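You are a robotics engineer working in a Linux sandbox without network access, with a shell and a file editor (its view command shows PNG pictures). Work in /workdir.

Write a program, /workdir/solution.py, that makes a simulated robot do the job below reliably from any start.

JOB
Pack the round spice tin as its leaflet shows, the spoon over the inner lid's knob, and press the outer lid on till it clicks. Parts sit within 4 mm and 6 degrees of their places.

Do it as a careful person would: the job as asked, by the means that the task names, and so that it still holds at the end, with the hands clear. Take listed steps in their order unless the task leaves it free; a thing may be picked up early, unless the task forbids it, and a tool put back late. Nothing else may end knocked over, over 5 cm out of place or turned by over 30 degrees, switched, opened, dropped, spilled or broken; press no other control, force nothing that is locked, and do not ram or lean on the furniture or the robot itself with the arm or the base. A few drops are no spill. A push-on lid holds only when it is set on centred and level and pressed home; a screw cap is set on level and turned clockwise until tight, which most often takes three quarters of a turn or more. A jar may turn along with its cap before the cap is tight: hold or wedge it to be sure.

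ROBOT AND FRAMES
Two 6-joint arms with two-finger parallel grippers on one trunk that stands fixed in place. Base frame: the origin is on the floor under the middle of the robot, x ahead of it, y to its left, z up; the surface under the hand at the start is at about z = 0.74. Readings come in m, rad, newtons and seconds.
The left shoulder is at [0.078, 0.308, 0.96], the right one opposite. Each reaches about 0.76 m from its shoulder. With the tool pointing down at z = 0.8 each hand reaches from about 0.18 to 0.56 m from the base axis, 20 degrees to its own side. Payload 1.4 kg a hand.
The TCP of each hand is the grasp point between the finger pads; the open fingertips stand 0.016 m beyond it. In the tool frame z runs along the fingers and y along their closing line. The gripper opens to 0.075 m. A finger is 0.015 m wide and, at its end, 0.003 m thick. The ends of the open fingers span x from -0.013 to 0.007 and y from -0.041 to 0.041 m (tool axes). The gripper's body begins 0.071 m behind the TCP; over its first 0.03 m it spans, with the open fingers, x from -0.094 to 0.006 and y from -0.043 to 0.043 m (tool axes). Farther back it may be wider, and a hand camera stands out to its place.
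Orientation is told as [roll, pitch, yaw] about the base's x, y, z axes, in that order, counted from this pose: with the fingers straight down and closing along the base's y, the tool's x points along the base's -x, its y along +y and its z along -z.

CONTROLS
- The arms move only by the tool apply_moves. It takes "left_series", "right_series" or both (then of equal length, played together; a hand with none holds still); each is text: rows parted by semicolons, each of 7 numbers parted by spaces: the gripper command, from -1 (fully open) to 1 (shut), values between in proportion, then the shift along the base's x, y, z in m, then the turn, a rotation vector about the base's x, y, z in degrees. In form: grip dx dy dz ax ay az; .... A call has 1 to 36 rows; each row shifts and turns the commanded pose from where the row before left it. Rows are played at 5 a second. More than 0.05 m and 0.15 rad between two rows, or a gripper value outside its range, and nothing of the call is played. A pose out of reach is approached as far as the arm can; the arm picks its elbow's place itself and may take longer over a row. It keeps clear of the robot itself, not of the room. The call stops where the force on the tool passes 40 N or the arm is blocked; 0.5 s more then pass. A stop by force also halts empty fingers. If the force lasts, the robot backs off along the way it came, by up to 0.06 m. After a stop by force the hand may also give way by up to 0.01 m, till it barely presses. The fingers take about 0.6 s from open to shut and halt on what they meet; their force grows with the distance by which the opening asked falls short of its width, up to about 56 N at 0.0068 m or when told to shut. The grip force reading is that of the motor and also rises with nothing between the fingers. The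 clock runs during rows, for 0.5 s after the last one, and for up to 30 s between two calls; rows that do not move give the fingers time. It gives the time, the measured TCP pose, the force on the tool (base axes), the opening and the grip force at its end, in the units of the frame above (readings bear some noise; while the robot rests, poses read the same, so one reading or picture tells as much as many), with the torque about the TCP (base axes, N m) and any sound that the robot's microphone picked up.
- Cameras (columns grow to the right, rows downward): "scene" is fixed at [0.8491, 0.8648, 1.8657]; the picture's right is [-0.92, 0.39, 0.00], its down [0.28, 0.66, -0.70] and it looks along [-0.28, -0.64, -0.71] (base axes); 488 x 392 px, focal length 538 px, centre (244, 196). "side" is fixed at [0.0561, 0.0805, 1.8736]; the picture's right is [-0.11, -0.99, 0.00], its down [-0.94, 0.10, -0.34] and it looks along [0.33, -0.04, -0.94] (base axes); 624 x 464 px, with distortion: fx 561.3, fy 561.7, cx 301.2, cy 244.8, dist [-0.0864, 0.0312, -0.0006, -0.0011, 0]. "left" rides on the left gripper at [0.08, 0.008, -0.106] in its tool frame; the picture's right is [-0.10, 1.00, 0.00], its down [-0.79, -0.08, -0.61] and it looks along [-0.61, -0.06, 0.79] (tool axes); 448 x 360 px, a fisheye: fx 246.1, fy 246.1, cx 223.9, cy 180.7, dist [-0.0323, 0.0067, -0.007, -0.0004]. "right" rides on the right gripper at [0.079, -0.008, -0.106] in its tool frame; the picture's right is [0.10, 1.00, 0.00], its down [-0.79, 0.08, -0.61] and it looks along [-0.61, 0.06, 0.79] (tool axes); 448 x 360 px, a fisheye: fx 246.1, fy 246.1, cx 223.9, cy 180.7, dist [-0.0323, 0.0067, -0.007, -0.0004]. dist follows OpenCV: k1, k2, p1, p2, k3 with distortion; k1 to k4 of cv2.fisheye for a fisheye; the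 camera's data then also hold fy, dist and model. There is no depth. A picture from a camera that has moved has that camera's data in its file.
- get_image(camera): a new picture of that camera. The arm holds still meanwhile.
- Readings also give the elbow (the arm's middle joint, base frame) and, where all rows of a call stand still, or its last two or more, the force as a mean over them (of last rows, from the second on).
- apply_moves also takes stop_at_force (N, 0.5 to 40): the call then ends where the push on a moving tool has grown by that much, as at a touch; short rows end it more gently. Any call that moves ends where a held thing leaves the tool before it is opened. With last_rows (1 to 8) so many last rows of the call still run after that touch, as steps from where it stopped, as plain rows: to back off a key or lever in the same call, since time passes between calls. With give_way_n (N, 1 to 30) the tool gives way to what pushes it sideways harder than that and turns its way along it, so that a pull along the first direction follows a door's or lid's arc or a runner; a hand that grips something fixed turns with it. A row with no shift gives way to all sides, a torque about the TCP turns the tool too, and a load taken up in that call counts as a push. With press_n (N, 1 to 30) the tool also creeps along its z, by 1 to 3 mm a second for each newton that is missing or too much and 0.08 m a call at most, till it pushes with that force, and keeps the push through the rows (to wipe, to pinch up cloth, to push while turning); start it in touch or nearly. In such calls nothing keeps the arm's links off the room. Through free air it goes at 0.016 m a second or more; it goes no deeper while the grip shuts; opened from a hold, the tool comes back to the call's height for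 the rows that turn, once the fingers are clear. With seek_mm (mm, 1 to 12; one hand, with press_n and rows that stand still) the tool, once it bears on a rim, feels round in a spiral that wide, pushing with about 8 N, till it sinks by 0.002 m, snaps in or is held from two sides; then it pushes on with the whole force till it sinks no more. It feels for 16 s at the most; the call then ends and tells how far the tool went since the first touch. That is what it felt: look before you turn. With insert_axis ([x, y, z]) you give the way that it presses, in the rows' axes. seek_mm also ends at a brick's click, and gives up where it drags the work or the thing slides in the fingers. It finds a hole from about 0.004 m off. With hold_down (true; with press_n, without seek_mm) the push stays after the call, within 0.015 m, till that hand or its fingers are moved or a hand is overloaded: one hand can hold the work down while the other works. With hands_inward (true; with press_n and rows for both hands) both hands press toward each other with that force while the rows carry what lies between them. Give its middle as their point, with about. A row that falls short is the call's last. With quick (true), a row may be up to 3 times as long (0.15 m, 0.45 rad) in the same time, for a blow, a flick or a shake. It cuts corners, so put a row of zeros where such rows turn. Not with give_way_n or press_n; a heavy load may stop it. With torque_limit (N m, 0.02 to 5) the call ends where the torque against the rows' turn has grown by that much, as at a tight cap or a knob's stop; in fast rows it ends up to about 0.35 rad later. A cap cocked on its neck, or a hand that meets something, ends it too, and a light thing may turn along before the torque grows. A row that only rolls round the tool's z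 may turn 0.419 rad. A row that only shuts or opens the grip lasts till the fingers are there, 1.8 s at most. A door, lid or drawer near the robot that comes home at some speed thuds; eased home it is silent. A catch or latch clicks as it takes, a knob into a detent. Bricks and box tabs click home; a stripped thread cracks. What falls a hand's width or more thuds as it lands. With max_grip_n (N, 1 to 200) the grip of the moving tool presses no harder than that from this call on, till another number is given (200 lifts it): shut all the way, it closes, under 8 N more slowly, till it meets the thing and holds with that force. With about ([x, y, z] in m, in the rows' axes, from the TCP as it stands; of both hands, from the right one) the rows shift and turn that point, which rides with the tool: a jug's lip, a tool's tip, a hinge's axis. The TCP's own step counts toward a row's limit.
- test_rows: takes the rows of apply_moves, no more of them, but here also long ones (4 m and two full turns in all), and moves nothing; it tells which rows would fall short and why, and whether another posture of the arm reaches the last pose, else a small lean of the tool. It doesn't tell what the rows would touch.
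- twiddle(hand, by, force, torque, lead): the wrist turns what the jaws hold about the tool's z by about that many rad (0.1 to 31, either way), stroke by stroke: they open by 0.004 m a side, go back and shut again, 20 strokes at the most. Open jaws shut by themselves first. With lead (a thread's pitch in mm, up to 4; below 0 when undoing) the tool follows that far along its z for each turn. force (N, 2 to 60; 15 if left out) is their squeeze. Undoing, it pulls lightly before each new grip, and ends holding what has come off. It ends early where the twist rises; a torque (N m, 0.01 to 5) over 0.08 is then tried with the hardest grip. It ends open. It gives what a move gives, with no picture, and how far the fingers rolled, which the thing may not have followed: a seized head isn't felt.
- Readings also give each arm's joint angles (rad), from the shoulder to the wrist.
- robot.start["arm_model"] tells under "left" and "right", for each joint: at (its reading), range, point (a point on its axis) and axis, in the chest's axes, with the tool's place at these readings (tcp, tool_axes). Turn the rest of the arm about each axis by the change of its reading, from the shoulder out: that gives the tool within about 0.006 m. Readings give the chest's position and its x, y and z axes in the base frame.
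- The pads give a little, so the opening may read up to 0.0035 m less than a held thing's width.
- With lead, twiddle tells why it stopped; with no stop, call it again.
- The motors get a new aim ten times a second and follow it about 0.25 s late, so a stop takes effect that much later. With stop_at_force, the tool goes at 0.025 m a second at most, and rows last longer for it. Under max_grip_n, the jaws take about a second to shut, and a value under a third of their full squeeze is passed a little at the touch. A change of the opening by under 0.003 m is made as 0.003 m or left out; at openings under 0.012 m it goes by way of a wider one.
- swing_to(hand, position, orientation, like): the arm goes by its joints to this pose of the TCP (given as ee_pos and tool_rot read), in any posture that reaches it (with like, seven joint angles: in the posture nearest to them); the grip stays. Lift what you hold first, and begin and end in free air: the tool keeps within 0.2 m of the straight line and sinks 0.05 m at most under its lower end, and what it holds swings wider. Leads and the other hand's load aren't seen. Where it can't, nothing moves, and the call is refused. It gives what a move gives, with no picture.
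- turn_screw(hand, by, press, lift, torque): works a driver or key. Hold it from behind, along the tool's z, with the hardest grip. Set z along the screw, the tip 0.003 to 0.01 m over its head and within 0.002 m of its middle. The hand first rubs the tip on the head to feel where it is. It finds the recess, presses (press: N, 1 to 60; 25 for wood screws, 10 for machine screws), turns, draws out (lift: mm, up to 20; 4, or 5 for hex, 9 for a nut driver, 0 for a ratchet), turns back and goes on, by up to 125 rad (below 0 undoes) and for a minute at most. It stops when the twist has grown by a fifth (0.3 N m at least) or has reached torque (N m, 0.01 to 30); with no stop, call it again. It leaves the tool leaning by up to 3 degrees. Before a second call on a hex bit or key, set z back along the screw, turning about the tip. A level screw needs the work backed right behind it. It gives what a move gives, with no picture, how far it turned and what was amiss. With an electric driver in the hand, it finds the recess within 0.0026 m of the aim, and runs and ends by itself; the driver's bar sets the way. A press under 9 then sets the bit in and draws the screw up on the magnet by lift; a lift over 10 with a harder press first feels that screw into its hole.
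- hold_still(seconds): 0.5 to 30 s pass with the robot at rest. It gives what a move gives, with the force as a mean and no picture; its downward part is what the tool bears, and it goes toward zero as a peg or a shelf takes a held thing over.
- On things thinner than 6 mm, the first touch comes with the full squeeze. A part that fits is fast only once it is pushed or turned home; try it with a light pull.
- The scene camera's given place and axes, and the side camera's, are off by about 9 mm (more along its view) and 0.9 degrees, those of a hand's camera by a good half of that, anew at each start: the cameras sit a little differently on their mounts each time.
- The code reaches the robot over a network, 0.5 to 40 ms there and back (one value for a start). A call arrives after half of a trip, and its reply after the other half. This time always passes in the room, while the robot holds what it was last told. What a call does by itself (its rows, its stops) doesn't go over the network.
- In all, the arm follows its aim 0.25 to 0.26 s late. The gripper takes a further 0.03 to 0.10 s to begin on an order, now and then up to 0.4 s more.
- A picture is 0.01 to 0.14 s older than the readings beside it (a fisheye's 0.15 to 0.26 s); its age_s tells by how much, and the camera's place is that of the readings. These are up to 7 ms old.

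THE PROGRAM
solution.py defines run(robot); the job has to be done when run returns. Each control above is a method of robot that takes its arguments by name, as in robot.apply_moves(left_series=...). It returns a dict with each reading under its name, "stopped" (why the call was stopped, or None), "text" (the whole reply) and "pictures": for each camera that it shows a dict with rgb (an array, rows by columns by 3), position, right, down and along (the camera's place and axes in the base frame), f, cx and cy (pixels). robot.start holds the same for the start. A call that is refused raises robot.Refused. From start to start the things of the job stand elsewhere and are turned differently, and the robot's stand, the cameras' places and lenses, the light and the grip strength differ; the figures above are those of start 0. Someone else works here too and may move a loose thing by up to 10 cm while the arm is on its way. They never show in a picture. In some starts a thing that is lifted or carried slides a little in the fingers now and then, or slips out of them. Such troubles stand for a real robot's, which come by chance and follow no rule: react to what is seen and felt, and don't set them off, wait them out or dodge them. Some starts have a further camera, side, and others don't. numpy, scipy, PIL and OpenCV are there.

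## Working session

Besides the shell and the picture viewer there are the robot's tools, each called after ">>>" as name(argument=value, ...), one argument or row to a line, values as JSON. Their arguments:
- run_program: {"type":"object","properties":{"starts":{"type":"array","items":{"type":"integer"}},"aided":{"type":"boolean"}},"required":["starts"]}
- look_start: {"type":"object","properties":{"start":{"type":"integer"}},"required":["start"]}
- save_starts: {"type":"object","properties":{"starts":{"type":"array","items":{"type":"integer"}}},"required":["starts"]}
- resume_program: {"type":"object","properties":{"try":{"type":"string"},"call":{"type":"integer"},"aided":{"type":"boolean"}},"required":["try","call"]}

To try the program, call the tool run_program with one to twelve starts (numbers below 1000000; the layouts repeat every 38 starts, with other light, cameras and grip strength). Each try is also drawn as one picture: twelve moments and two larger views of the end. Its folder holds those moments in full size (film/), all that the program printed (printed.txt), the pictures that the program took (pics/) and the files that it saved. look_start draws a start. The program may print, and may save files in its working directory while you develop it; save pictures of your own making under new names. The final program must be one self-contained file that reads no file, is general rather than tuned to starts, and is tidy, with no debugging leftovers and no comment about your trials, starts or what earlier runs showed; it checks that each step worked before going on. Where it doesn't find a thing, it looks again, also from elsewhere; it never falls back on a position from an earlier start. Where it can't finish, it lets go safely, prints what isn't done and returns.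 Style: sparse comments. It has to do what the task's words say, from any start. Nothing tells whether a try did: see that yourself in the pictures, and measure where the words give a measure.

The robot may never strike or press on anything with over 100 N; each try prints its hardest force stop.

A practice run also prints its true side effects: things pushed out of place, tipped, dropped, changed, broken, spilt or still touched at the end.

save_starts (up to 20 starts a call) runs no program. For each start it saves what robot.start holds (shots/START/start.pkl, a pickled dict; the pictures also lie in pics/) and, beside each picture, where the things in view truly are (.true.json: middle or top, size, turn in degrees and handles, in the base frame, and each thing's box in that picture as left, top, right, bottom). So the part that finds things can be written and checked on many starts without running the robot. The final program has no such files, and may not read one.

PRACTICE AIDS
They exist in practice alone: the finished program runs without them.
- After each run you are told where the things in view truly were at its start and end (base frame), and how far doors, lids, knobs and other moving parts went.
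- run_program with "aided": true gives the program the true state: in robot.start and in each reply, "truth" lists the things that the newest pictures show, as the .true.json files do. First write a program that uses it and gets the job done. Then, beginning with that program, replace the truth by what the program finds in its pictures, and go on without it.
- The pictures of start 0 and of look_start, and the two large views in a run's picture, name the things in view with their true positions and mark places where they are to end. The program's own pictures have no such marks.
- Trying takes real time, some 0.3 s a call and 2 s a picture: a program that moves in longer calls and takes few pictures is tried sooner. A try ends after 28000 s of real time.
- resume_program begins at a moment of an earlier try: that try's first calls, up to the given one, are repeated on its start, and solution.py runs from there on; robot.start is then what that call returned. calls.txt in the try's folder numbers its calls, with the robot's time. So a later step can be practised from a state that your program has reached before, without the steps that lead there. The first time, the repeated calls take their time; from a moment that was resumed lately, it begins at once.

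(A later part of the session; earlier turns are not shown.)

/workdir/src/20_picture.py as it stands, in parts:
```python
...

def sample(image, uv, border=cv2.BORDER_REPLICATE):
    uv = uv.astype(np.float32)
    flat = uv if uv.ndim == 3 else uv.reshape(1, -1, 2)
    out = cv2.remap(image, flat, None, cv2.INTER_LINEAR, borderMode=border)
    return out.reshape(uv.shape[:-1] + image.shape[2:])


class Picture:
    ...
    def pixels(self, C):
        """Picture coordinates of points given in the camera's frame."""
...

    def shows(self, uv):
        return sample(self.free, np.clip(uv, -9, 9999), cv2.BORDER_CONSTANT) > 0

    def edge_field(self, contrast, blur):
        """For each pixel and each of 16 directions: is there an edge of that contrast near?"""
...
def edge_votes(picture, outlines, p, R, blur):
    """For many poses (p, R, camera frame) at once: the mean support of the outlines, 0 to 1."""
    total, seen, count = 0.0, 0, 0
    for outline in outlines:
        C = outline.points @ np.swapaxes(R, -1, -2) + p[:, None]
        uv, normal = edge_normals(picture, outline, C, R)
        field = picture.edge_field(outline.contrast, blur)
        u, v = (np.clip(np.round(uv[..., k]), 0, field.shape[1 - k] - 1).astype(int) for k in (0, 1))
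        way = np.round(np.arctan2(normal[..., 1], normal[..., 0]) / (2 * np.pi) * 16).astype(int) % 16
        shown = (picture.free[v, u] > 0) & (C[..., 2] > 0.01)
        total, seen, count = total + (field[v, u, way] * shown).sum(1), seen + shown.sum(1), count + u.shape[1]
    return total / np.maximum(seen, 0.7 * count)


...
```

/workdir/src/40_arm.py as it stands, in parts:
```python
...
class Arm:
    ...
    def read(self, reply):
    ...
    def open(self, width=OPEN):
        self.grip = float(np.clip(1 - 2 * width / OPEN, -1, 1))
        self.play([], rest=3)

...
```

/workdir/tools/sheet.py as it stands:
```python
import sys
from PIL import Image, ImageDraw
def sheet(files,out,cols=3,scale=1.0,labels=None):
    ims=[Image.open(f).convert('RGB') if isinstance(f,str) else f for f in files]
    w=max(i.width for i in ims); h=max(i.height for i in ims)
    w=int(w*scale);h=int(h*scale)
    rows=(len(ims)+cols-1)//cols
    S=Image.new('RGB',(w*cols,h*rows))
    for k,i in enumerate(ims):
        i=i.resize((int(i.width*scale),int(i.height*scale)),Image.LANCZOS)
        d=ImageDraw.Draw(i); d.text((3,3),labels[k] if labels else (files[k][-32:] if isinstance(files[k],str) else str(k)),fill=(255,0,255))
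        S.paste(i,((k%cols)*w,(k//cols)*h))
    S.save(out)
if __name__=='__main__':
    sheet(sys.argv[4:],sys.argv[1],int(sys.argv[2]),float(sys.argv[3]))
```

```bash
cd /workdir && cat src/50_view.py src/55_scene.py; cat tools/t_find.py tools/lib.py tools/build.py
```

```text
# ---------------------------------------------------------------- looking

BEAM_FRONT, BEAM_BOTTOM, BEAM_TOP = 0.169, 0.802, 0.862
ON_TABLE = slack(0.002, 0.0003, 0.002, 0.02)


def in_sight(picture, camera, points, things):
    """Which points (base frame) a picture from this camera pose can show."""
    C = camera.into(points)
    clear = picture.shows(picture.pixels(C)) & (C[:, 2] > 0.01)
    share = np.clip((BEAM_TOP - points[:, 2]) / np.maximum(camera.p[2] - points[:, 2], 1e-3), 0, 1)
    clear &= points[:, 0] + share * (camera.p[0] - points[:, 0]) > BEAM_FRONT
    for thing in things:
        if thing.known and clear.any():
            clear &= ~thing.hides(points, camera.p)
    return clear


def peaks(points, votes, least, apart, most):
    """Indices of the best votes, no two of them closer than apart."""
    votes, best = votes.copy(), []
    while len(best) < most and len(votes) and votes.max() > least:
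        best.append(int(votes.argmax()))
        votes[np.linalg.norm(points - points[best[-1]], axis=1) < apart] = -1
    return best


class View:
    """One picture of a hand's camera, and the fit of the things' outlines to it."""

    def __init__(self, arm, picture, things):
        self.arm, self.picture, self.things, self.belief = arm, picture, things, arm.belief
        picture.cover_gripper(arm.mount, arm.width)
        self.match, self.share = {}, {}

    @property
    def camera(self):
        return self.arm.pose @ self.arm.mount

    def parts(self, things):
        """The pieces of the things' outlines that are in sight."""
        parts, camera = [], self.camera
        for thing in things:
            if thing.known:
                pose, facing, shown = thing.pose, 0, 0
                others = [t for t in self.things if t is not thing and not t.doubted]
                for outline in thing.outlines:
                    faces = outline.faces(pose.into(camera.p))
                    clear = faces & in_sight(self.picture, camera, pose.out(outline.points), others)
                    facing, shown = facing + faces.sum(), shown + clear.sum()
                    if clear.sum() >= 6:
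                        parts.append((thing, outline.only(clear)))
                self.share[thing] = shown / max(facing, 1)
        return parts

    def fit(self, parts, start=None, widest=12.0):
        i = self.belief.index(dict.fromkeys(self.arm.keys + [key for thing, _ in parts for key in thing.keys]))
        things = list(dict.fromkeys(thing for thing, _ in parts))

        def poses(x):
            values = self.belief.values(i, x)
            camera = (self.arm.pose_at(values) @ self.arm.mount).inv()
            seen = {thing: camera @ thing.pose_at(values) for thing in things}
            return [seen[thing] for thing, _ in parts]

        fit = Fit(self.picture, [outline for _, outline in parts], poses, self.belief.mean[i],
                  self.belief.covariance[np.ix_(i, i)], None if start is None else start[i], widest)
        fit.index, fit.state = i, self.belief.mean.copy()
        fit.state[i] = fit.x
        owns = {thing: [t is thing for t, _ in parts] for thing in things}
        fit.matches = {thing: fit.found[own].sum() / max(fit.seen[own].sum(), 12) for thing, own in owns.items()}
        return fit

    def guesses(self, parts, key):
        """States to start a fit from, where the slot key is too uncertain for the fit to find its way."""
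        i = self.belief.slots[key]
        root = np.linalg.cholesky(self.belief.covariance[np.ix_(i, i)])
        draws = np.random.default_rng(0).normal(0, 1.3, (3000, len(i))) @ root.T
        votes = np.zeros(len(draws))

        def seen(thing, change):
            values = self.belief.values(i, self.belief[key] + change)
            return (self.arm.pose_at(values) @ self.arm.mount).inv() @ thing.pose_at(values)

        for thing in dict.fromkeys(thing for thing, _ in parts):
            here, outlines = seen(thing, 0.0), [outline for t, outline in parts if t is thing]
            twists = draws @ np.array([twist_between(here, seen(thing, step)) for step in np.eye(len(i)) * 1e-4]) * 1e4
            R = Rotation.from_rotvec(twists[:, 3:]).as_matrix() @ here.R
            votes += edge_votes(self.picture, outlines, here.p + twists[:, :3], R, 2.0)
        states = np.tile(self.belief.mean, (3, 1))
        states[:, i] += draws[np.argsort(-votes)[:3]]
        return states

    def learn(self, things, unsure=None):
        """Fit what is in sight of these things, and take over what the outlines that match tell."""
        parts = self.parts(things)
        if not parts:
            return
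        fits = [self.fit(parts)] + [self.fit(parts, start, 6) for start in (self.guesses(parts, unsure) if unsure else [])]
        fit = max(fits, key=lambda f: f.found.sum() - 0.3 * f.strain)
        self.match.update(fit.matches)
        good = [part for part, match in zip(parts, fit.match) if match > 0.35 and self.confirms(part[0])]
        if good:
            fit = self.fit(good, fit.state, 2)
            self.belief.condition(fit.index, fit.x, fit.covariance)

    def confirms(self, thing):
        return self.match.get(thing, 0.0) > 0.45

    def misses(self, thing):
        """The thing should show well and does not."""
        return (thing in self.match and not self.confirms(thing) and self.share[thing] > 0.4
                and norm(thing.pose.p - self.camera.p) < 0.42)

    def refit(self, thing, spread):
        """Look for a thing that has shifted by about this spread."""
        kept = self.belief.mean.copy(), self.belief.covariance.copy(), self.match.get(thing, 0.0)
        thing.loosen(spread)
        self.learn([thing], thing.name)
        if self.match.get(thing, 0.0) < 0.6:
            self.belief.mean, self.belief.covariance, self.match[thing] = kept

    def places(self, step, z=TABLE):
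        """A grid of the places on the table that the picture shows well enough."""
        camera = self.camera
        x, y = np.meshgrid(np.arange(0.16, 0.86, step), np.arange(-0.60, 0.38, step))
        points = np.stack([x.ravel(), y.ravel(), np.full(x.size, z)], 1)
        ray = camera.p - points
        points = points[(np.linalg.norm(ray, axis=1) < 0.52) & (unit(ray)[:, 2] > 0.35)]
        return points[in_sight(self.picture, camera, points + 0.02 * UP, [])]

    def votes(self, outlines, places, yaws, blur):
        camera = self.camera
        R = camera.R.T @ Rotation.from_rotvec(np.multiply.outer(yaws, UP)).as_matrix()
        return edge_votes(self.picture, outlines, camera.into(places), R, blur)

    def colour(self, pose):
        """A cup's colour against that of the table around it."""
        def median(points):
            uv = self.picture.pixels(self.camera.into(pose.out(points)))
            return np.median(np.log(sample(self.picture.smooth, uv[self.picture.shows(uv)]) + 6), axis=0)

        inside = np.vstack([circle(r, 0.042, 12) for r in (0.006, 0.013, 0.019)])
        around = np.vstack([circle(r, 0.0, 36) for r in (0.0, 0.06, 0.09, 0.12)])
        return (median(inside) - median(around)) @ FEATURES

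# ---------------------------------------------------------------- finding things

# In the leaflet's order, with the colour features against the table.
SPICES = {"salt": (0.3, -0.8, 0.0), "fenugreek": (-0.6, 0.2, 0.9), "chilli": (-0.7, 0.7, -1.2),
          "turmeric": (-0.3, 1.1, 0.5), "pepper": (-1.5, -0.7, 0.0), "coriander": (0.0, -0.2, 0.15),
          "cumin": (-0.6, 0.0, -0.15)}
COLOUR_SPREAD = np.array([0.3, 0.2, 0.12])


def colour_distances(colour):
    return np.linalg.norm((np.array(list(SPICES.values())) - colour) / COLOUR_SPREAD, axis=1)


class Scene:
    """Finds the things in the hands' pictures and keeps track of them."""

    def __init__(self, robot):
        self.robot, self.belief = robot, Belief()
        self.arms = {hand: Arm(robot, self.belief, hand) for hand in SIDE}
        self.tin, self.inner, self.outer, self.spoon, self.leaflet, self.trial = (
            Thing(self.belief, name, shape) for name, shape in (
                ("tin", TIN), ("inner lid", INNER_LID), ("outer lid", OUTER_LID), ("spoon", SPOON),
                ("leaflet", LEAFLET), ("trial", CUP)))
        self.things, self.cups = [self.tin, self.inner, self.outer, self.spoon], []
        self.spices, self.numbers = {}, itertools.count(1)

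    def look(self, arm, search=False):
        picture = Picture(self.robot.get_image(camera=arm.hand)["pictures"][arm.hand])
        view = View(arm, picture, self.things)
        view.learn(self.things, arm.hand if self.belief.spread(arm.hand)[3:5].max() > 0.03 else None)
        for thing in sorted(self.things, key=lambda t: t is not self.tin):
            if view.misses(thing):
                view.refit(thing, slack(0.004, 0.004, 0.08, 0.08) if thing is arm.load else slack(0.005, yaw=0.1))
            if view.confirms(thing) or view.misses(thing):
                thing.doubted = view.misses(thing)
        if search or any(view.misses(thing) and not thing.carrier for thing in self.things):
            self.find_discs(view)
            self.find_cups(view)
            self.find_spoon(view)
        for cup in self.cups:
            if view.confirms(cup) and view.share[cup] > 0.8 and not cup.carrier:
                cup.colours.append((view.colour(cup.pose), view.match[cup] / norm(cup.pose.p - view.camera.p) ** 2))
        self.name_cups()
        return view

    def wanted(self, view, thing):
        return not thing.carrier and not view.confirms(thing)

    def vacant(self, view, xy, radius):
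        """No thing that the picture confirms, or that is being used, stands in the way."""
        return all(norm(t.pose.out(np.array([x, 0, 0]))[:2] - xy) > r + radius - 0.012
                   for t in self.things if t.known and not self.wanted(view, t) and not isinstance(t.carrier, Arm)
                   for x, r, _, _ in t.shape.solids)

    def attempt(self, view, shape, pose, spread):
        """How well a thing of this shape fits near the pose, outline by outline."""
        self.trial.shape = shape
        self.trial.put(pose, slack(spread, 0.0003, 0.002, 0.1))
        parts = view.parts([self.trial])
        if view.share[self.trial] < 0.45:
            return 0.0
        fit = view.fit(parts)
        return (fit.matches[self.trial] + fit.match.mean()) / 2 - 0.01 * max(fit.strain - 8, 0)

    def accept(self, view, thing, pose, spread):
        thing.put(pose, slack(spread, 0.0003, 0.002, 0.1))
        view.learn([thing])
        thing.doubted = not view.confirms(thing)

    def find_discs(self, view):
        for _ in range(3):
            places, trials = view.places(0.006), []
            for thing in (self.tin, self.inner, self.outer):
                if self.wanted(view, thing) and len(places):
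                    votes = view.votes([thing.shape.outlines[0].only(np.s_[::3])], places, 0.0, 3.0)
                    poses = [Pose(places[k]) for k in peaks(places, votes, 0.08, 0.05, 3)]
                    trials += [(self.attempt(view, thing.shape, pose, 0.015), thing, pose)
                               for pose in poses if self.vacant(view, pose.p[:2], 0.085)]
            match, thing, pose = max(trials, key=lambda trial: trial[0], default=(0, None, None))
            if match < 0.62:
                return
            self.accept(view, thing, pose, 0.015)

    def find_cups(self, view):
        places = view.places(0.003)
        votes = view.votes([round_outline(0.027, 0.042, 20)], places, 0.0, 1.2)
        for k in peaks(places, votes, 0.22, 0.04, 12):
            pose = Pose(places[k])
            if not self.vacant(view, pose.p[:2], 0.028):
                continue
            colour = view.colour(pose)
            shape = WHITE_CUP if colour_distances(colour).argmin() == 0 else CUP
            if colour_distances(colour).min() < 4 and self.attempt(view, shape, pose, 0.003) > 0.6:
                cup = Thing(self.belief, f"cup {next(self.numbers)}", shape)
                for old in [c for c in self.cups if self.wanted(view, c) and norm(c.xy - pose.p[:2]) < 0.04]:
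                    self.forget(old)
                self.cups.append(cup)
                self.things.append(cup)
                self.accept(view, cup, pose, 0.003)
                cup.colours.append((colour, 1.0))

    def forget(self, cup):
        self.cups.remove(cup)
        self.things.remove(cup)

    def name_cups(self):
        """Give each spice that is still on the table the cup that suits its colour best."""
        used = {name: cup for name, cup in self.spices.items() if cup.carrier}
        cups = [cup for cup in self.cups if not cup.carrier]
        names = [name for name in SPICES if name not in used]
        cost = np.zeros((len(cups), len(names)))
        for row, cup in zip(cost, cups):
            colours, weights = zip(*cup.colours)
            distance = dict(zip(SPICES, colour_distances(np.average(colours, 0, weights))))
            row[:] = [min(distance[name], 5) ** 2 + 8 * cup.doubted for name in names]
        self.spices = {**used, **{names[j]: cups[i] for i, j in zip(*linear_sum_assignment(cost)) if cost[i, j] < 25}}
        for cup in cups:
            if cup.doubted and cup not in self.spices.values():
                self.forget(cup)

    def find_spoon(self, view):
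        places = view.places(0.0025)
        if not self.wanted(view, self.spoon) or not len(places):
            return
        votes = view.votes([round_outline(0.0135, 0.011, 14)], places, 0.0, 1.2)
        ends = [places[k] for k in peaks(places, votes, 0.15, 0.012, 40) if self.vacant(view, places[k, :2], 0.02)]
        if not ends:
            return
        yaws = np.tile(np.radians(np.arange(0, 360, 3.0)), 2 * len(ends))
        rings = np.repeat(ends, 240, 0)
        rings[:, :2] -= along(yaws).T * np.tile(np.repeat([0.0, BOWL], 120), len(ends))[:, None]
        votes = view.votes([SPOON.outlines[k].only(np.s_[::2]) for k in (0, 2, 4, 5)], rings, yaws, 1.2)
        poses = [Pose(rings[k], rz(yaws[k])) for k in peaks(rings, votes, 0.15, 0.02, 3)]
        poses += [pose @ Pose([BOWL, 0, 0], rz(np.pi)) for pose in poses[:1]]
        match, pose = max([(self.attempt(view, SPOON, pose, 0.003), pose) for pose in poses],
                          key=lambda trial: trial[0], default=(0, None))
        if match > 0.6:
            self.accept(view, self.spoon, pose, 0.003)

    def find_leaflet(self, view):
        x, y, yaws = (a.ravel() for a in np.meshgrid(np.arange(0.5, 0.85, 0.008), np.arange(-0.3, 0.3, 0.012),
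                                                     np.arange(-0.45, 0.46, 0.04)))
        places = np.stack([x, y, np.full(len(x), TABLE)], 1)
        votes = view.votes(LEAFLET.outlines, places, yaws, 2.5)
        if votes.max() > 0.12:
            self.leaflet.put(Pose(places[votes.argmax()], rz(yaws[votes.argmax()])), ON_TABLE)
from lib import *
np.set_printoptions(precision=2)
class Replay:
    def __init__(s,st): s.start=st
    def get_image(s,camera): return s.reply
def run(name,nmax=8):
    L=pickle.load(open(f'/workdir/runs/{name}/log.pkl','rb')); T={}; rb=Replay(L[0][2]); S=Scene(rb); cnt={h:0 for h in SIDE}; ims=[]
    for h,a in S.arms.items(): a.mount,ok=calibrate_mount(h,Picture(L[0][2]['pictures'][h]),a.width)
    for n,k,r in L:
        for t in r.get('truth',[]): T[t['name']]=t
        if 'left_ee_pos' in r: S.arms['left' if 'left_series' in k else 'right'].read(r)
        if n=='get_image' and k['camera'] in SIDE and cnt[k['camera']]<nmax:
            cnt[k['camera']]+=1; rb.reply=r; t0=time.time(); v=S.look(S.arms[k['camera']],True); ims.append(overlay(v))
            nm={c:n for n,c in S.spices.items()}
            print(k['camera'][0],'%.1fs'%(time.time()-t0),' '.join('%s:%.2f%s'%(nm.get(t,t.name)[:5],m,'?'*t.doubted) for t,m in v.match.items()))
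    for n,t in [(t.name,t) for t in S.things[:4]]+list(S.spices.items()):
        tr=T[TRUE_NAME[n]]; c=t.pose.out(np.array([.0285*(n=='spoon'),0,0]))[:2] if t.known else np.zeros(2)
        print('  ',n,(c-tr['centre'][:2])*1000,np.average(*(lambda a,b:(a,0,b))(*zip(*t.colours))) if t.colours else '', np.degrees(wrap(bearing(t.pose.R[:,0])-np.radians(tr['yaw']))) if n=='spoon' and t.known else '')
    print(len(S.cups),'cups'); sheet(ims,'/workdir/view/a.png',4,.5)
for n in sys.argv[1:]: run(n)
import glob,pickle,json,sys,time,os
for _f in sorted(glob.glob('/workdir/src/[0-8]*.py')): exec(compile(open(_f).read(),_f,'exec'))
np.set_printoptions(precision=2,suppress=True,linewidth=200)
sys.path.insert(0,'/workdir/tools')
from sheet import sheet
from PIL import Image
def read_pose(r,h): return Pose(r[h+'_ee_pos'],Rotation.from_euler('xyz',r[h+'_tool_rot']).as_matrix()@DOWN_POSE)
def start(s): return pickle.load(open(f'/workdir/shots/{s}/start.pkl','rb'))
def truth(s):
    T={}
    for f in glob.glob(f'/workdir/shots/{s}/pics/*.true.json'):
        for t in json.load(open(f))['things']: T[t['name']]=t
    return T
TRUE_NAME={'tin':'round spice tin','inner lid':'flat inner lid','outer lid':'deep outer lid','spoon':'brass spice spoon',**{n:n+' cup' for n in SPICES}}
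def canvas(pic,k=2,mask=False):
    im=pic.rgb.copy()
    if mask: im[pic.free==0]=im[pic.free==0]*.6+[0,0,90]
    return cv2.resize(im.astype(np.uint8),None,fx=k,fy=k,interpolation=cv2.INTER_CUBIC)
def dots(im,uv,k=2,col=(255,0,255)):
    for u,v in (uv+.5)*k-.5:
        if 0<=u<im.shape[1]-1 and 0<=v<im.shape[0]-1: im[int(v):int(v)+2,int(u):int(u)+2]=col
def overlay(view,k=2):
    im=canvas(view.picture,k); cam=view.camera
    for t,o in view.parts(view.things): dots(im,view.picture.pixels(cam.into(t.pose.out(o.points))),k,(255,0,255) if view.match.get(t,0)>.45 else (0,255,255))
    return Image.fromarray(im)
class Dummy:
    def __init__(s,st): s.start=st
SHAPES=lambda: {'tin':TIN,'inner lid':INNER_LID,'outer lid':OUTER_LID,'spoon':SPOON,'salt':WHITE_CUP,**{n:CUP for n in list(SPICES)[1:]}}
def restore(sn):
    B=Belief(); B.mean,B.covariance,B.slots=sn['mean'].copy(),sn['cov'].copy(),dict(sn['slots'])
    A={}
    for h in SIDE:
        a=A[h]=Arm.__new__(Arm); a.belief,a.hand,a.keys,a.q,a.lag,a.width,a.mount,a.load=B,h,[h],sn['q'],sn['lag'],sn['width'],Pose(*sn['mount']),None
    T={n:Thing(B,n,s) for n,s in SHAPES().items()}
    for n,(p,R,c) in sn['things'].items():
        T[n].rest=Pose(p,R); T[n].carrier=A.get(c) or T.get(c)
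        if c in A: A[c].load=T[n]
    return View(A[sn['h']],Picture(sn['data']),list(T.values())),T
def snaps(run): return pickle.load(open(f'/workdir/runs/{run}/snaps.pkl','rb'))
import sys,glob
parts=sorted(glob.glob('/workdir/src/[0-8]*.py'))
extra=sys.argv[1:]
if not extra: parts+=sorted(glob.glob('/workdir/src/9*.py'))
open('/workdir/solution.py','w').write(''.join(open(f).read().rstrip('\n')+'\n\n' for f in parts+extra).rstrip('\n')+'\n')
```

```bash
cd /workdir && rm src/50_scene.py && python3 - <<'E'
import re
p='src/20_picture.py'; s=open(p).read()
s=s.replace('''def sample(image, uv, border=cv2.BORDER_REPLICATE):
    uv = uv.astype(np.float32)
    flat = uv if uv.ndim == 3 else uv.reshape(1, -1, 2)
    out = cv2.remap(image, flat, None, cv2.INTER_LINEAR, borderMode=border)
''','''def sample(image, uv):
    uv = uv.astype(np.float32)
    flat = uv if uv.ndim == 3 else uv.reshape(1, -1, 2)
    out = cv2.remap(image, flat, None, cv2.INTER_LINEAR, borderMode=cv2.BORDER_REPLICATE)
''')
s=s.replace('''    def shows(self, uv):
        return sample(self.free, np.clip(uv, -9, 9999), cv2.BORDER_CONSTANT) > 0
''','''    def cells(self, uv):
        """Row and column of the nearest pixels."""
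        return tuple(np.clip(uv[..., 1 - k] + 0.5, 0, self.free.shape[k] - 1).astype(int) for k in (0, 1))

    def shows(self, uv):
        return self.free[self.cells(uv)] > 0
''')
s=s.replace('''        field = picture.edge_field(outline.contrast, blur)
        u, v = (np.clip(np.round(uv[..., k]), 0, field.shape[1 - k] - 1).astype(int) for k in (0, 1))
''','''        field, (v, u) = picture.edge_field(outline.contrast, blur), picture.cells(uv)
''')
open(p,'w').write(s)
E
python3 tools/t_find.py 006_start0
```

```text
r 1.1s tin:0.97 turme:0.71 fenug:0.85 salt:0.96 spoon:0.85
r 0.9s tin:0.94 spoon:0.83 turme:0.67 fenug:0.86 salt:1.00 inner:1.00 outer:0.87
r 0.6s tin:0.98 inner:1.00 outer:0.77 spoon:0.93 turme:0.69 fenug:1.00 cumin:1.00 coria:0.71
r 1.0s tin:1.00 turme:0.65 fenug:0.94 salt:0.79 cumin:1.00 coria:0.33 peppe:1.00
r 0.9s tin:0.96 turme:0.77 fenug:0.85 salt:0.77 cumin:1.00 peppe:1.00
r 1.0s tin:0.99 turme:0.79 fenug:0.94 salt:0.83 cumin:1.00 peppe:1.00
r 0.5s tin:0.89 inner:1.00 outer:0.63 spoon:1.00 fenug:0.96 cumin:0.98 coria:0.60 chill:0.91 cup 8:0.62
r 0.5s tin:1.00 inner:0.99 outer:0.82 spoon:0.85 fenug:0.93 cup 8:0.07?
l 1.6s tin:1.00 inner:1.00 outer:1.00 spoon:0.83 turme:0.76 fenug:1.00 cumin:1.00 coria:0.67 cup 9:0.81
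l 0.5s tin:0.99 inner:1.00 outer:1.00 spoon:0.79 turme:0.75 fenug:0.96 cumin:1.00 cup 9:0.15
l 0.7s tin:0.89 inner:0.98 spoon:0.81 turme:0.83 fenug:0.92 salt:1.00 cumin:0.93 coria:0.48 chill:0.93 cup 9:0.04?
l 0.5s tin:0.99 inner:1.00 outer:0.81 spoon:0.87 fenug:0.98 cumin:0.92
l 0.4s tin:1.00 inner:1.00 outer:0.87 spoon:0.86 fenug:0.92 cumin:1.00
l 0.5s tin:1.00 inner:1.00 outer:0.84 spoon:0.86 turme:0.42 fenug:1.00 cumin:1.00
l 0.5s tin:0.99 spoon:0.86 turme:0.92 fenug:0.94 salt:0.96 cumin:1.00
l 0.8s tin:0.82 turme:0.92 fenug:1.00 salt:1.00 cumin:0.96 coria:0.60
   tin [-11.07  11.02]  
   inner lid [-3.59  7.2 ]  
   outer lid [-4.49 15.18]  
   spoon [-10.15   6.97]  1.781267466266251
   turmeric [-17.57   7.26] [-0.42  1.04  0.93] 
   fenugreek [-15.43  14.22] [-0.46 -0.    0.59] 
   salt [-19.11   5.22] [ 0.17 -0.48 -0.11] 
   cumin [-17.5   10.27] [-0.7   0.06 -0.09] 
   coriander [-19.11  11.6 ] [-0.05 -0.09  0.03] 
   pepper [-25.69   9.58] [-1.28 -0.3  -0.19] 
   chilli [-23.61  13.61] [-0.51  0.57 -0.8 ] 
7 cups
```

View /workdir/view/a.png

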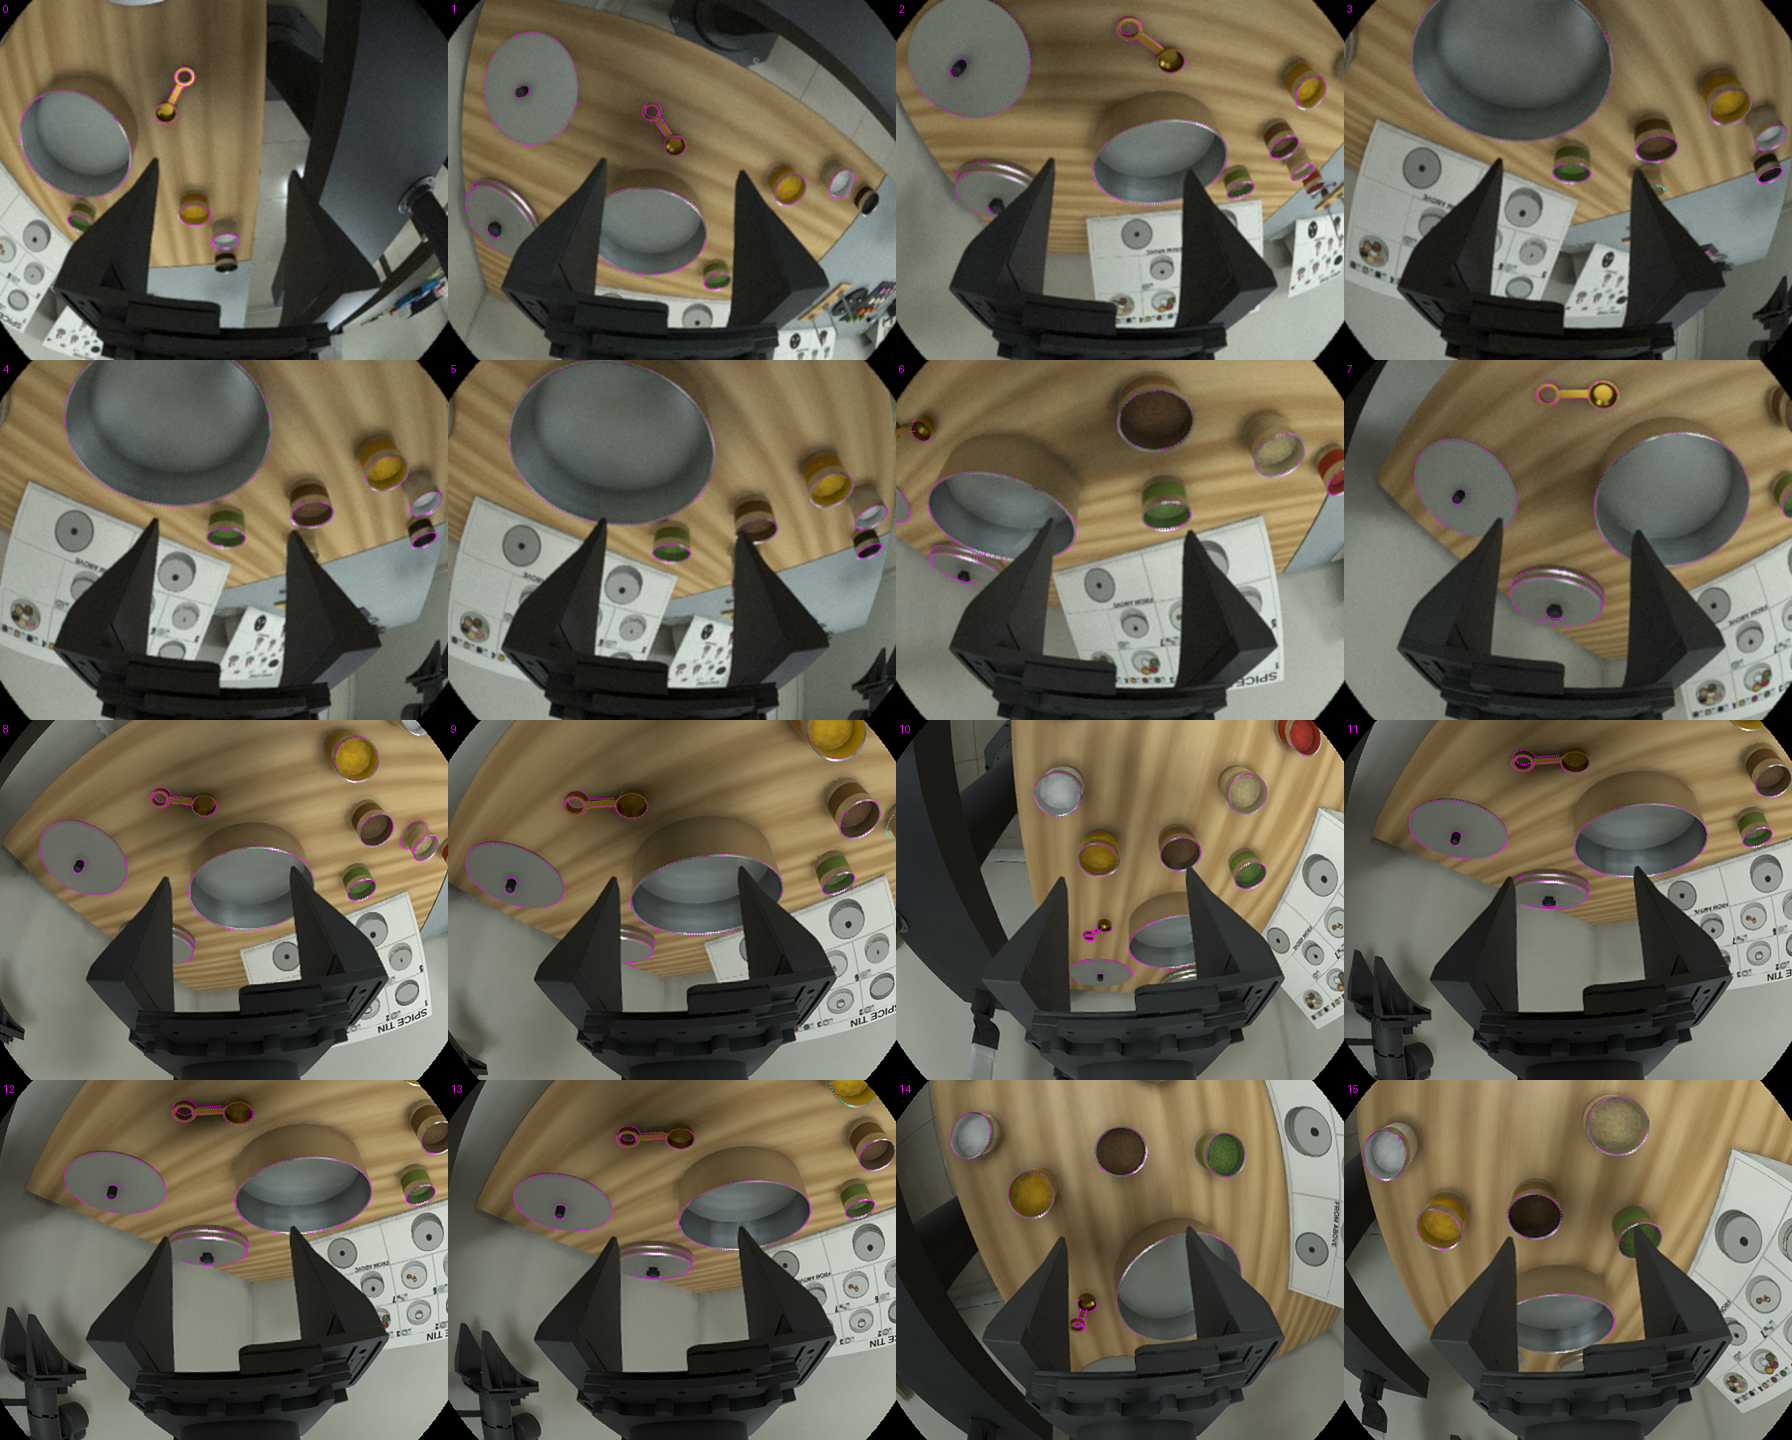

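```bash
cd /workdir && cat exp/rec.py exp/aid.py exp/e2.py exp/e3.py exp/base.py tools/anchored.py tools/sheet.py; ls runs/006_start0 runs/007_start0; cat tools/t_ba.py
```

```text
import pickle, time
np.set_printoptions(precision=1,suppress=True,linewidth=200)
class Rec:
    def __init__(s,robot):
        s.r=robot; s.log=[('start',{},robot.start)]; s.last=robot.start; s.start=robot.start; s.Refused=robot.Refused; s.truth={}
        s.note(robot.start)
    def note(s,out):
        for t in out.get('truth',[]): s.truth[t['name']]=t
    def __getattr__(s,n):
        def f(**k):
            out=getattr(s.r,n)(**k); s.log.append((n,k,out)); s.note(out)
            if 'left_ee_pos' in out: s.last=out
            return out
        return f
    def save(s): pickle.dump(s.log,open('log.pkl','wb'))
TRUE_NAME={'tin':'round spice tin','inner lid':'flat inner lid','outer lid':'deep outer lid','spoon':'brass spice spoon',**{n:n+' cup' for n in SPICES}}
TIP=np.array([.002,0,.016])
class Lab:
    def __init__(s,robot):
        s.rb=rb=Rec(robot); s.B=B=Belief(); s.A={h:Arm(rb,B,h) for h in SIDE}; s.snaps=[]
        for h in SIDE: s.A[h].mount,ok=calibrate_mount(h,Picture(robot.start['pictures'][h]),s.A[h].width)
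        s.T={n:Thing(B,n,sh) for n,sh in [('tin',TIN),('inner lid',INNER_LID),('outer lid',OUTER_LID),('spoon',SPOON),('salt',SALT_CUP)]+[(n,CUP) for n in SPICES[1:]]}
        for n,t in s.T.items():
            if TRUE_NAME[n] in rb.truth and n!='spoon': t.put(Pose(at(rb.truth[TRUE_NAME[n]]['centre'],TABLE)),slack(.002,.0002,.001))
        s.first={h:True for h in SIDE}
    def look(s,arm,tag=''):
        import copy
        h=arm.hand; data=s.rb.get_image(camera=h)['pictures'][h]; B=s.B
        s.snaps.append(dict(tag=tag,h=h,data=data,call=len(s.rb.log)-1,truth=copy.deepcopy(s.rb.truth),mean=B.mean.copy(),cov=B.covariance.copy(),slots=dict(B.slots),q=arm.q,lag=arm.lag,width=arm.width,mount=(arm.mount.p,arm.mount.R),
            things={n:(t.rest.p,t.rest.R,getattr(t.carrier,'name',None) or getattr(t.carrier,'hand',None)) for n,t in s.T.items() if t.known}))
        v=View(arm,Picture(data),list(s.T.values()))
        if s.first[h]:
            parts=v.parts(v.things); best=None
            for a in np.arange(-.09,.091,.03):
              for b in np.arange(-.09,.091,.03):
                st=B.mean.copy(); st[B.slots[h][3]]=a; st[B.slots[h][4]]=b; f=v.fit(parts,(12,8,5,3,2),st)
                if best is None or f.found.sum()>best.found.sum(): best=f
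            v.learn(start=best.state); s.first[h]=False
        else: v.learn((10,6,4,3,2,2))
        return v
    def true(s,t): 
        r=s.rb.truth[TRUE_NAME[t.name]]; return np.array([*r['centre'][:2],r['foot_top_z'][0]]),r['tilt']
    def report(s,tag,t,v=None):
        p,tilt=s.true(t); p0,_=s.true(s.T['tin']); q=t.pose; q0=s.T['tin'].pose
        print('%-12s %-9s true-tin'%(tag,t.name),(p-p0)*1000,'tilt',tilt,'est err',((q.p-q0.p)-(p-p0))*1000,'est tilt %.1f'%np.degrees(np.arccos(q.R[2,2])),'m %.2f %.2f'%(v.match.get(t,-1),v.match.get(s.T['tin'],-1)) if v else '',s.A['right'].force,'w%.1f'%(s.A['right'].width*1000),'#%d'%(len(s.rb.log)-1))
    def survey(s):
        R,L=s.A['right'],s.A['left']
        L.travel(Pose([.25,.48,.97],tool_axes(.7)))
        for p,hd,pt in (([.36,-.2,.95],10,0),([.36,-.05,.93],50,10),([.42,-.25,.92],-40,10),([.33,-.12,.90],0,25),([.42,-.02,.92],100,0)):
            R.travel(Pose(p,tool_axes(np.radians(hd),np.radians(pt)))); s.look(R,'survey')
    def pick(s,arm,t,heading,pitch,height,force=20,width=OPEN,x=0.):
        def grasp(dz):
            R=tool_axes(heading,pitch); return Pose(t.pose.out(np.array([x,0,height+dz]))-R@TIP,R)
        if abs(arm.width-width)>.003: arm.open(width)
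        up=Pose(at(arm.target.p,max(arm.target.p[2],.87)),arm.target.R)
        arm.travel(up,Pose(at(grasp(0).p,.87),grasp(0).R),grasp(.04)); s.look(arm,'above')
        arm.settle(grasp(.025),.0015,.005,2); v=s.look(arm,'above2')
        arm.move(grasp(0),step=.01); arm.settle(grasp(0),.0015,.0015); v=s.look(arm,'at'); print(' miss',(arm.pose.p-grasp(0).p)*1000,end=' ')
        arm.shut(force); print('width',arm.width,s.rb.last[arm.hand+'_gripper_force'],s.rb.last['stopped'])
        pose=Pose(t.pose.p,rz(heading) if t.shape is not SPOON else t.pose.R); local=arm.pose.inv()@pose; local.p[1]=0
        t.put(arm.pose@local,[.0015,.0005,.0015,.02,.03,.01],arm); arm.load=t; arm.held_width=arm.width
        arm.trim=np.zeros(3); arm.move(Pose(at(arm.target.p,.875),arm.target.R),step=.015); v=s.look(arm,'lifted'); s.report('lifted',t,v)
    def holding(s,arm,p,heading):
        return Pose(p,rz(heading))@(arm.pose.inv()@arm.load.pose).inv()
    def release(s,arm,carrier,extra=.005):
        t=arm.load; p=t.pose.p; arm.open(arm.width+extra); arm.load=None; return t,p
    def save(s): s.rb.save(); pickle.dump(s.snaps,open('snaps.pkl','wb'))
def run(robot):
    lab=Lab(robot); R=lab.A['right']; T=lab.T; tin=T['tin']
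    try:
        lab.survey(); out=bearing(tin.pose.p-shoulder('right'))
        cups=sorted([T[n] for n in SPICES if T[n].known and T[n].xy[0]>.25],key=lambda t:norm(t.xy-shoulder('right')[:2]))
        cups=[c for c in cups if norm(c.xy-shoulder('right')[:2])<.575][:5]
        for k,(c,slot,depth) in enumerate(zip(cups,(None,60,0,-60,180),(.010,.016,.010,.007,.010))):
            pitch=np.radians(25)
            lab.pick(R,c,bearing(c.pose.p-shoulder('right')),pitch,.042-depth)
            off=np.zeros(2) if slot is None else .058*along(out+np.radians(slot)); hd=out+(0 if slot in(None,180) else np.radians(slot))
            goal=lambda z: lab.holding(R,at(tin.xy+off,TABLE+z),hd)
            R.travel(goal(.08),goal(.064))
            for z in (.064,.064,.048,.048,.03,.015,.004):
                R.move(goal(z),step=.008); R.settle(goal(z),.0008,.003,4); c.loosen(slack(.0003,.0003,.003)); v=lab.look(R,'place %g'%z); lab.report('z=%g'%z,c,v)
            t,p=lab.release(R,tin); c.put(Pose(at(p,TABLE+.002)),slack(.002,.001,.002),tin)
            R.trim=np.zeros(3); R.move(Pose(at(R.target.p,.86),R.target.R),step=.01); v=lab.look(R,'placed'); lab.report('placed',c,v); print('  wanted',off*1000)
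    finally: lab.save()
def run(robot):
    lab=Lab(robot); R=lab.A['right']; T=lab.T; tin=T['tin']; rb=lab.rb
    def tp(t): return lab.true(t)[0]
    def lower(t,hd,zs,off=np.zeros(2),aided=True):
        for z in zs:
            for it in range(2):
                if aided:
                    rb.get_image(camera='scene'); 
                    e=(tp(t)-tp(tin)-(t.pose.p-tin.pose.p)); p=t.pose; t.put(Pose(p.p+e,p.R),slack(.0005,.0005,.01),R)
                g=lab.holding(R,at(tin.xy+off,TABLE+z),hd); R.move(g,step=.008); R.settle(g,.0008,.003,3)
                if z<zs[0]: break
            v=lab.look(R,'%s %g'%(t.name,z)); lab.report('z=%g'%z,t,v)
    def let_go(t,z,extra=.02):
        t,p=lab.release(R,tin,extra); t.put(Pose(at(p,TABLE+z)),slack(.002,.001,.002),tin)
        R.move(Pose(at(R.target.p,.87),R.target.R),step=.01); v=lab.look(R,'placed'); lab.report('placed',t,v)
    try:
        lab.survey(); out=bearing(tin.pose.p-shoulder('right'))
        c=min([T[n] for n in SPICES if T[n].known and T[n].xy[0]>.25],key=lambda t:norm(t.xy-shoulder('right')[:2]))
        lab.pick(R,c,bearing(c.pose.p-shoulder('right')),np.radians(20),.036)
        R.travel(lab.holding(R,at(tin.xy,.82),out)); lower(c,out,(.03,.012),aided=False); let_go(c,.004)
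        t=T['inner lid']; lab.pick(R,t,0.,np.radians(10),.008,width=.04)
        R.travel(lab.holding(R,at(tin.xy,.83),out)); lower(t,out,(.075,.062,.052,.046)); let_go(t,.046)
        t=T['spoon']; tr=rb.truth['brass spice spoon']; yaw=np.radians(tr['yaw']); t.put(Pose(at(np.array(tr['centre'][:2])-.0285*along(yaw),TABLE),rz(yaw)),slack(.001,.0002,.001,.01))
        for pt,dh in ((0,1.5),(25,.8)):
            R.travel(Pose(at(R.target.p,.88),R.target.R),Pose(t.pose.out(np.array([.027,0,.13])),tool_axes(dh,np.radians(pt))),Pose(t.pose.out(np.array([.027,0,.085])),tool_axes(dh,np.radians(pt)))); lab.look(R,'spoon')
        lab.pick(R,t,yaw,np.radians(10),.006,width=.03,x=.026); print(rb.truth['brass spice spoon'])
        R.travel(lab.holding(R,at(tin.xy,.83),out))
        for z in (.075,.066,.055,.049):
            for it in range(2):
                rb.get_image(camera='scene'); tr=rb.truth['brass spice spoon']; ring=np.array(tr['centre'])-at(.0285*along(np.radians(tr['yaw'])),.007)
                want=at(tp(T['inner lid']),TABLE+z); g=R.pose.moved(want-ring); g=Pose(g.p,R.target.R); R.move(g,step=.008); R.settle(g,.0008,.003,3)
                if z<.06: break
            lab.look(R,'spoon %g'%z); tr=rb.truth['brass spice spoon']; print(z,tr['centre'],tr['yaw'],tr['tilt'],tr['foot_top_z'],R.force)
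        let_go(t,.049,.01); print(rb.truth['brass spice spoon'],rb.truth['flat inner lid'])
        t=T['outer lid']; p=np.radians(25); lab.pick(R,t,bearing(t.pose.p-shoulder('right')),p,.037,force=56,width=.055)
        R.travel(lab.holding(R,at(tin.xy,.83),out)); lower(t,out,(.075,.064,.05,.04))
        for k in range(10):
            r=R.move(R.target.moved(-.008*UP),step=.008); rb.get_image(camera='scene'); lab.report('press',t); print([l for l in r['text'].split('\n') if not l.startswith(('left','right','chest','time'))])
            if 'click' in r['text'] or R.force[2]>35: break
        let_go(t,.03); print(rb.truth['deep outer lid'],rb.truth['round spice tin'])
    finally: lab.save()
import numpy as np, pickle, time, os
from scipy.spatial.transform import Rotation as Rot
R0=np.diag([-1.,1,-1])
class Rec:
    def __init__(s,robot):
        s.r=robot; s.log=[('start',{},robot.start)]; s.last=robot.start; s.start=robot.start; s.Refused=robot.Refused
    def __getattr__(s,n):
        def f(**k):
            t=time.time(); out=getattr(s.r,n)(**k); out['wall']=time.time()-t
            s.log.append((n,k,out))
            if 'left_ee_pos' in out: s.last=out
            return out
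        return f
    def save(s): pickle.dump(s.log,open('log.pkl','wb'))
def rot_of(rpy): return Rot.from_euler('xyz',rpy).as_matrix()@R0
def tool(yaw,pitch=0,roll=0): return Rot.from_euler('xyz',[roll,-pitch,yaw],degrees=True).as_matrix()@R0
def pose(r,h): return np.array(r[h+'_ee_pos']),rot_of(r[h+'_tool_rot'])
def rows(g,d,rv=(0,0,0),n=1,rest=0):
    d=np.array(d,float)/n; rv=np.array(rv,float)/n
    return ';'.join(['%.4f %.5f %.5f %.5f %.4f %.4f %.4f'%(g,*d,*rv)]*n+['%.4f 0 0 0 0 0 0'%g]*rest)
def goto(rb,h,p,R,g=-1,step=0.03,rest=1,**k):
    p0,Rc=pose(rb.last,h); d=np.array(p)-p0; rv=Rot.from_matrix(R@Rc.T).as_rotvec()
    n=int(max(1,np.ceil(np.linalg.norm(d)/step),np.ceil(np.linalg.norm(rv)/0.12)))
    r=rb.apply_moves(**{h+'_series':rows(g,d,np.degrees(rv),n,rest)},**k)
    p1,R1=pose(r,h)
    print('goto',h,np.round(p,3),'err',np.round((p1-p)*1000,1),np.round(Rot.from_matrix(R1@R.T).as_rotvec(degrees=True),2),r['stopped'],r[h+'_wrist_force'],list(r['pictures']),round(r['wall'],2))
    return r
"""camera poses of logged wrist pictures, anchored on true places -> list of (Picture, camera Pose, truth)"""
from lib import *
def anchored(run):
    f=f'/tmp/anch_{run}.pkl'
    L=pickle.load(open(f'/workdir/runs/{run}/log.pkl','rb')); T={t['name']:t for t in L[0][2]['truth']}; B=Belief(); A={h:Arm(Dummy(L[0][2]),B,h) for h in SIDE}
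    for h in SIDE: A[h].mount,ok=calibrate_mount(h,Picture(L[0][2]['pictures'][h]),A[h].width)
    things=[Thing(B,n,s) for n,s in SHAPES().items() if n not in('spoon','outer lid')]; first={h:True for h in SIDE}; out=[]; last={}
    for n,k,r in L:
        for t in r.get('truth',[]): T[t['name']]=t
        if 'left_ee_pos' in r: A['left' if 'left_series' in k else 'right'].read(r)
        if n=='get_image' and k['camera'] in SIDE:
            for t in things:
                tr=T.get(TRUE_NAME[t.name])
                if tr and last.get(t.name)!=tr['centre']: t.put(Pose(at(tr['centre'],tr['foot_top_z'][0])),slack(.0004,.0002,.001) if tr['tilt']==0 else slack(.002,.003,.03)); last[t.name]=tr['centre']
            h=k['camera']; v=View(A[h],Picture(r['pictures'][h]),things)
            if first[h]:
                parts=v.parts(things); F=[]
                for a in np.arange(-.09,.091,.03):
                  for b in np.arange(-.09,.091,.03):
                    st=B.mean.copy(); st[B.slots[h][3]]=a; st[B.slots[h][4]]=b; F.append(v.fit(parts,(12,8,5,3,2),st))
                v.learn(start=max(F,key=lambda f:f.found.sum()).state); first[h]=False
            else: v.learn((10,6,4,3,2,2))
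            out.append((v.picture,v.camera,dict(T),sum(m>.6 for m in v.match.values())))
    return out
import sys
from PIL import Image, ImageDraw
def sheet(files,out,cols=3,scale=1.0,labels=None):
    ims=[Image.open(f).convert('RGB') if isinstance(f,str) else f for f in files]
    w=max(i.width for i in ims); h=max(i.height for i in ims)
    w=int(w*scale);h=int(h*scale)
    rows=(len(ims)+cols-1)//cols
    S=Image.new('RGB',(w*cols,h*rows))
    for k,i in enumerate(ims):
        i=i.resize((int(i.width*scale),int(i.height*scale)),Image.LANCZOS)
        d=ImageDraw.Draw(i); d.text((3,3),labels[k] if labels else (files[k][-32:] if isinstance(files[k],str) else str(k)),fill=(255,0,255))
        S.paste(i,((k%cols)*w,(k//cols)*h))
    S.save(out)
if __name__=='__main__':
    sheet(sys.argv[4:],sys.argv[1],int(sys.argv[2]),float(sys.argv[3]))
runs/006_start0:
calls.txt
film
film.png
log.pkl
pics
printed.txt
solution.py

runs/007_start0:
D.pkl
calls.txt
film
film.png
pics
printed.txt
solution.py
from lib import *
D=sum([pickle.load(open(f,'rb')) for f in sorted(glob.glob('/tmp/true_*.pkl'))],[])
D=[d for d in D if np.mean(d['match'])>.5 and len(d['names'])>=4]
np.set_printoptions(precision=2)
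G={'round spice tin':[.090,.796,(0,1,0),140],'flat inner lid':[.086,.742,(0,1,0),120],'salt cup':[.028,.782,(0,1,0),48]}
for n in 'turmeric chilli fenugreek cumin coriander pepper'.split(): G[n+' cup']=[.0264,.782,(1,-.5,-1/6),48]
names=list(G); N=len(names)*2+3
for it in range(4):
    H=np.zeros((N,N)); g=np.zeros(N); stats={n:[] for n in names}
    for d in D:
        p=d['pic']; parts=[(p,round_outline(G[n][0],G[n][1],G[n][3],0,G[n][2],at(d['T'][n]['centre'],0)),None) for n in d['names']]
        cam=lambda x: d['tool'].moved(x[:3],x[3:])@d['mount']
        f=Fit(parts,lambda x:[cam(x).inv()]*len(parts),[.01]*3+[.06]*3,(3,2,2),d['x']); d['x']=f.x; d['cov']=f.covariance; d['match']=f.match; d['cam']=cam(f.x)
        Js=[];os_=[];ws=[]
        for n,part,m in zip(d['names'],parts,f.match):
            pose=cam(f.x).inv(); J,o,w,seen=Fit.measure(part,pose,[cam(f.x+e).inv() for e in np.eye(6)*1e-6],2)
            uv,normal,*_=edge_profiles(p,part[1],pose,2,None); K=np.zeros((len(o),N)); i=names.index(n)
            for j,dv in enumerate((part[1].outward,UP)): K[:,2*i+j]=((p.pixels(pose.out(part[1].points+dv*1e-6))-uv)*normal).sum(1)*1e3
            K[:,-3]=((uv-p.centre)*normal).sum(1)/246; K[:,-2:]=normal
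            Js.append(np.hstack([J,K])); os_.append(o); ws.append(w/(1+(o/.5)**2)**2); stats[n].append((m,np.median(np.abs(o[w>0])) if (w>0).any() else 9))
        J=np.vstack(Js);o=np.concatenate(os_);w=np.concatenate(ws); A=J.T@(w[:,None]*J); b=J.T@(w*o); Ai=np.linalg.inv(A[:6,:6]+np.eye(6)*1e-3)
        H+=A[6:,6:]-A[6:,:6]@Ai@A[:6,6:]; g+=b[6:]-A[6:,:6]@Ai@b[:6]
    pr=np.ones(N)*.1; pr[2*names.index('cumin cup')+1]=1e4
    s=np.linalg.solve(H+np.diag(pr),g); print('intr',s[-3:],np.sqrt(np.diag(np.linalg.inv(H+np.diag(pr))))[-3:]); pr[-3:]=1e5; s=np.linalg.solve(H+np.diag(pr),g)
    for i,n in enumerate(names): G[n][0]+=s[2*i]*1e-3; G[n][1]+=s[2*i+1]*1e-3
    if it in(0,3):
        for n in names: print(n,np.array(G[n][:2])*1000,np.median(stats[n],0))
for d in D: d.pop('pic')
pickle.dump(D,open('/tmp/ba.pkl','wb'))
```

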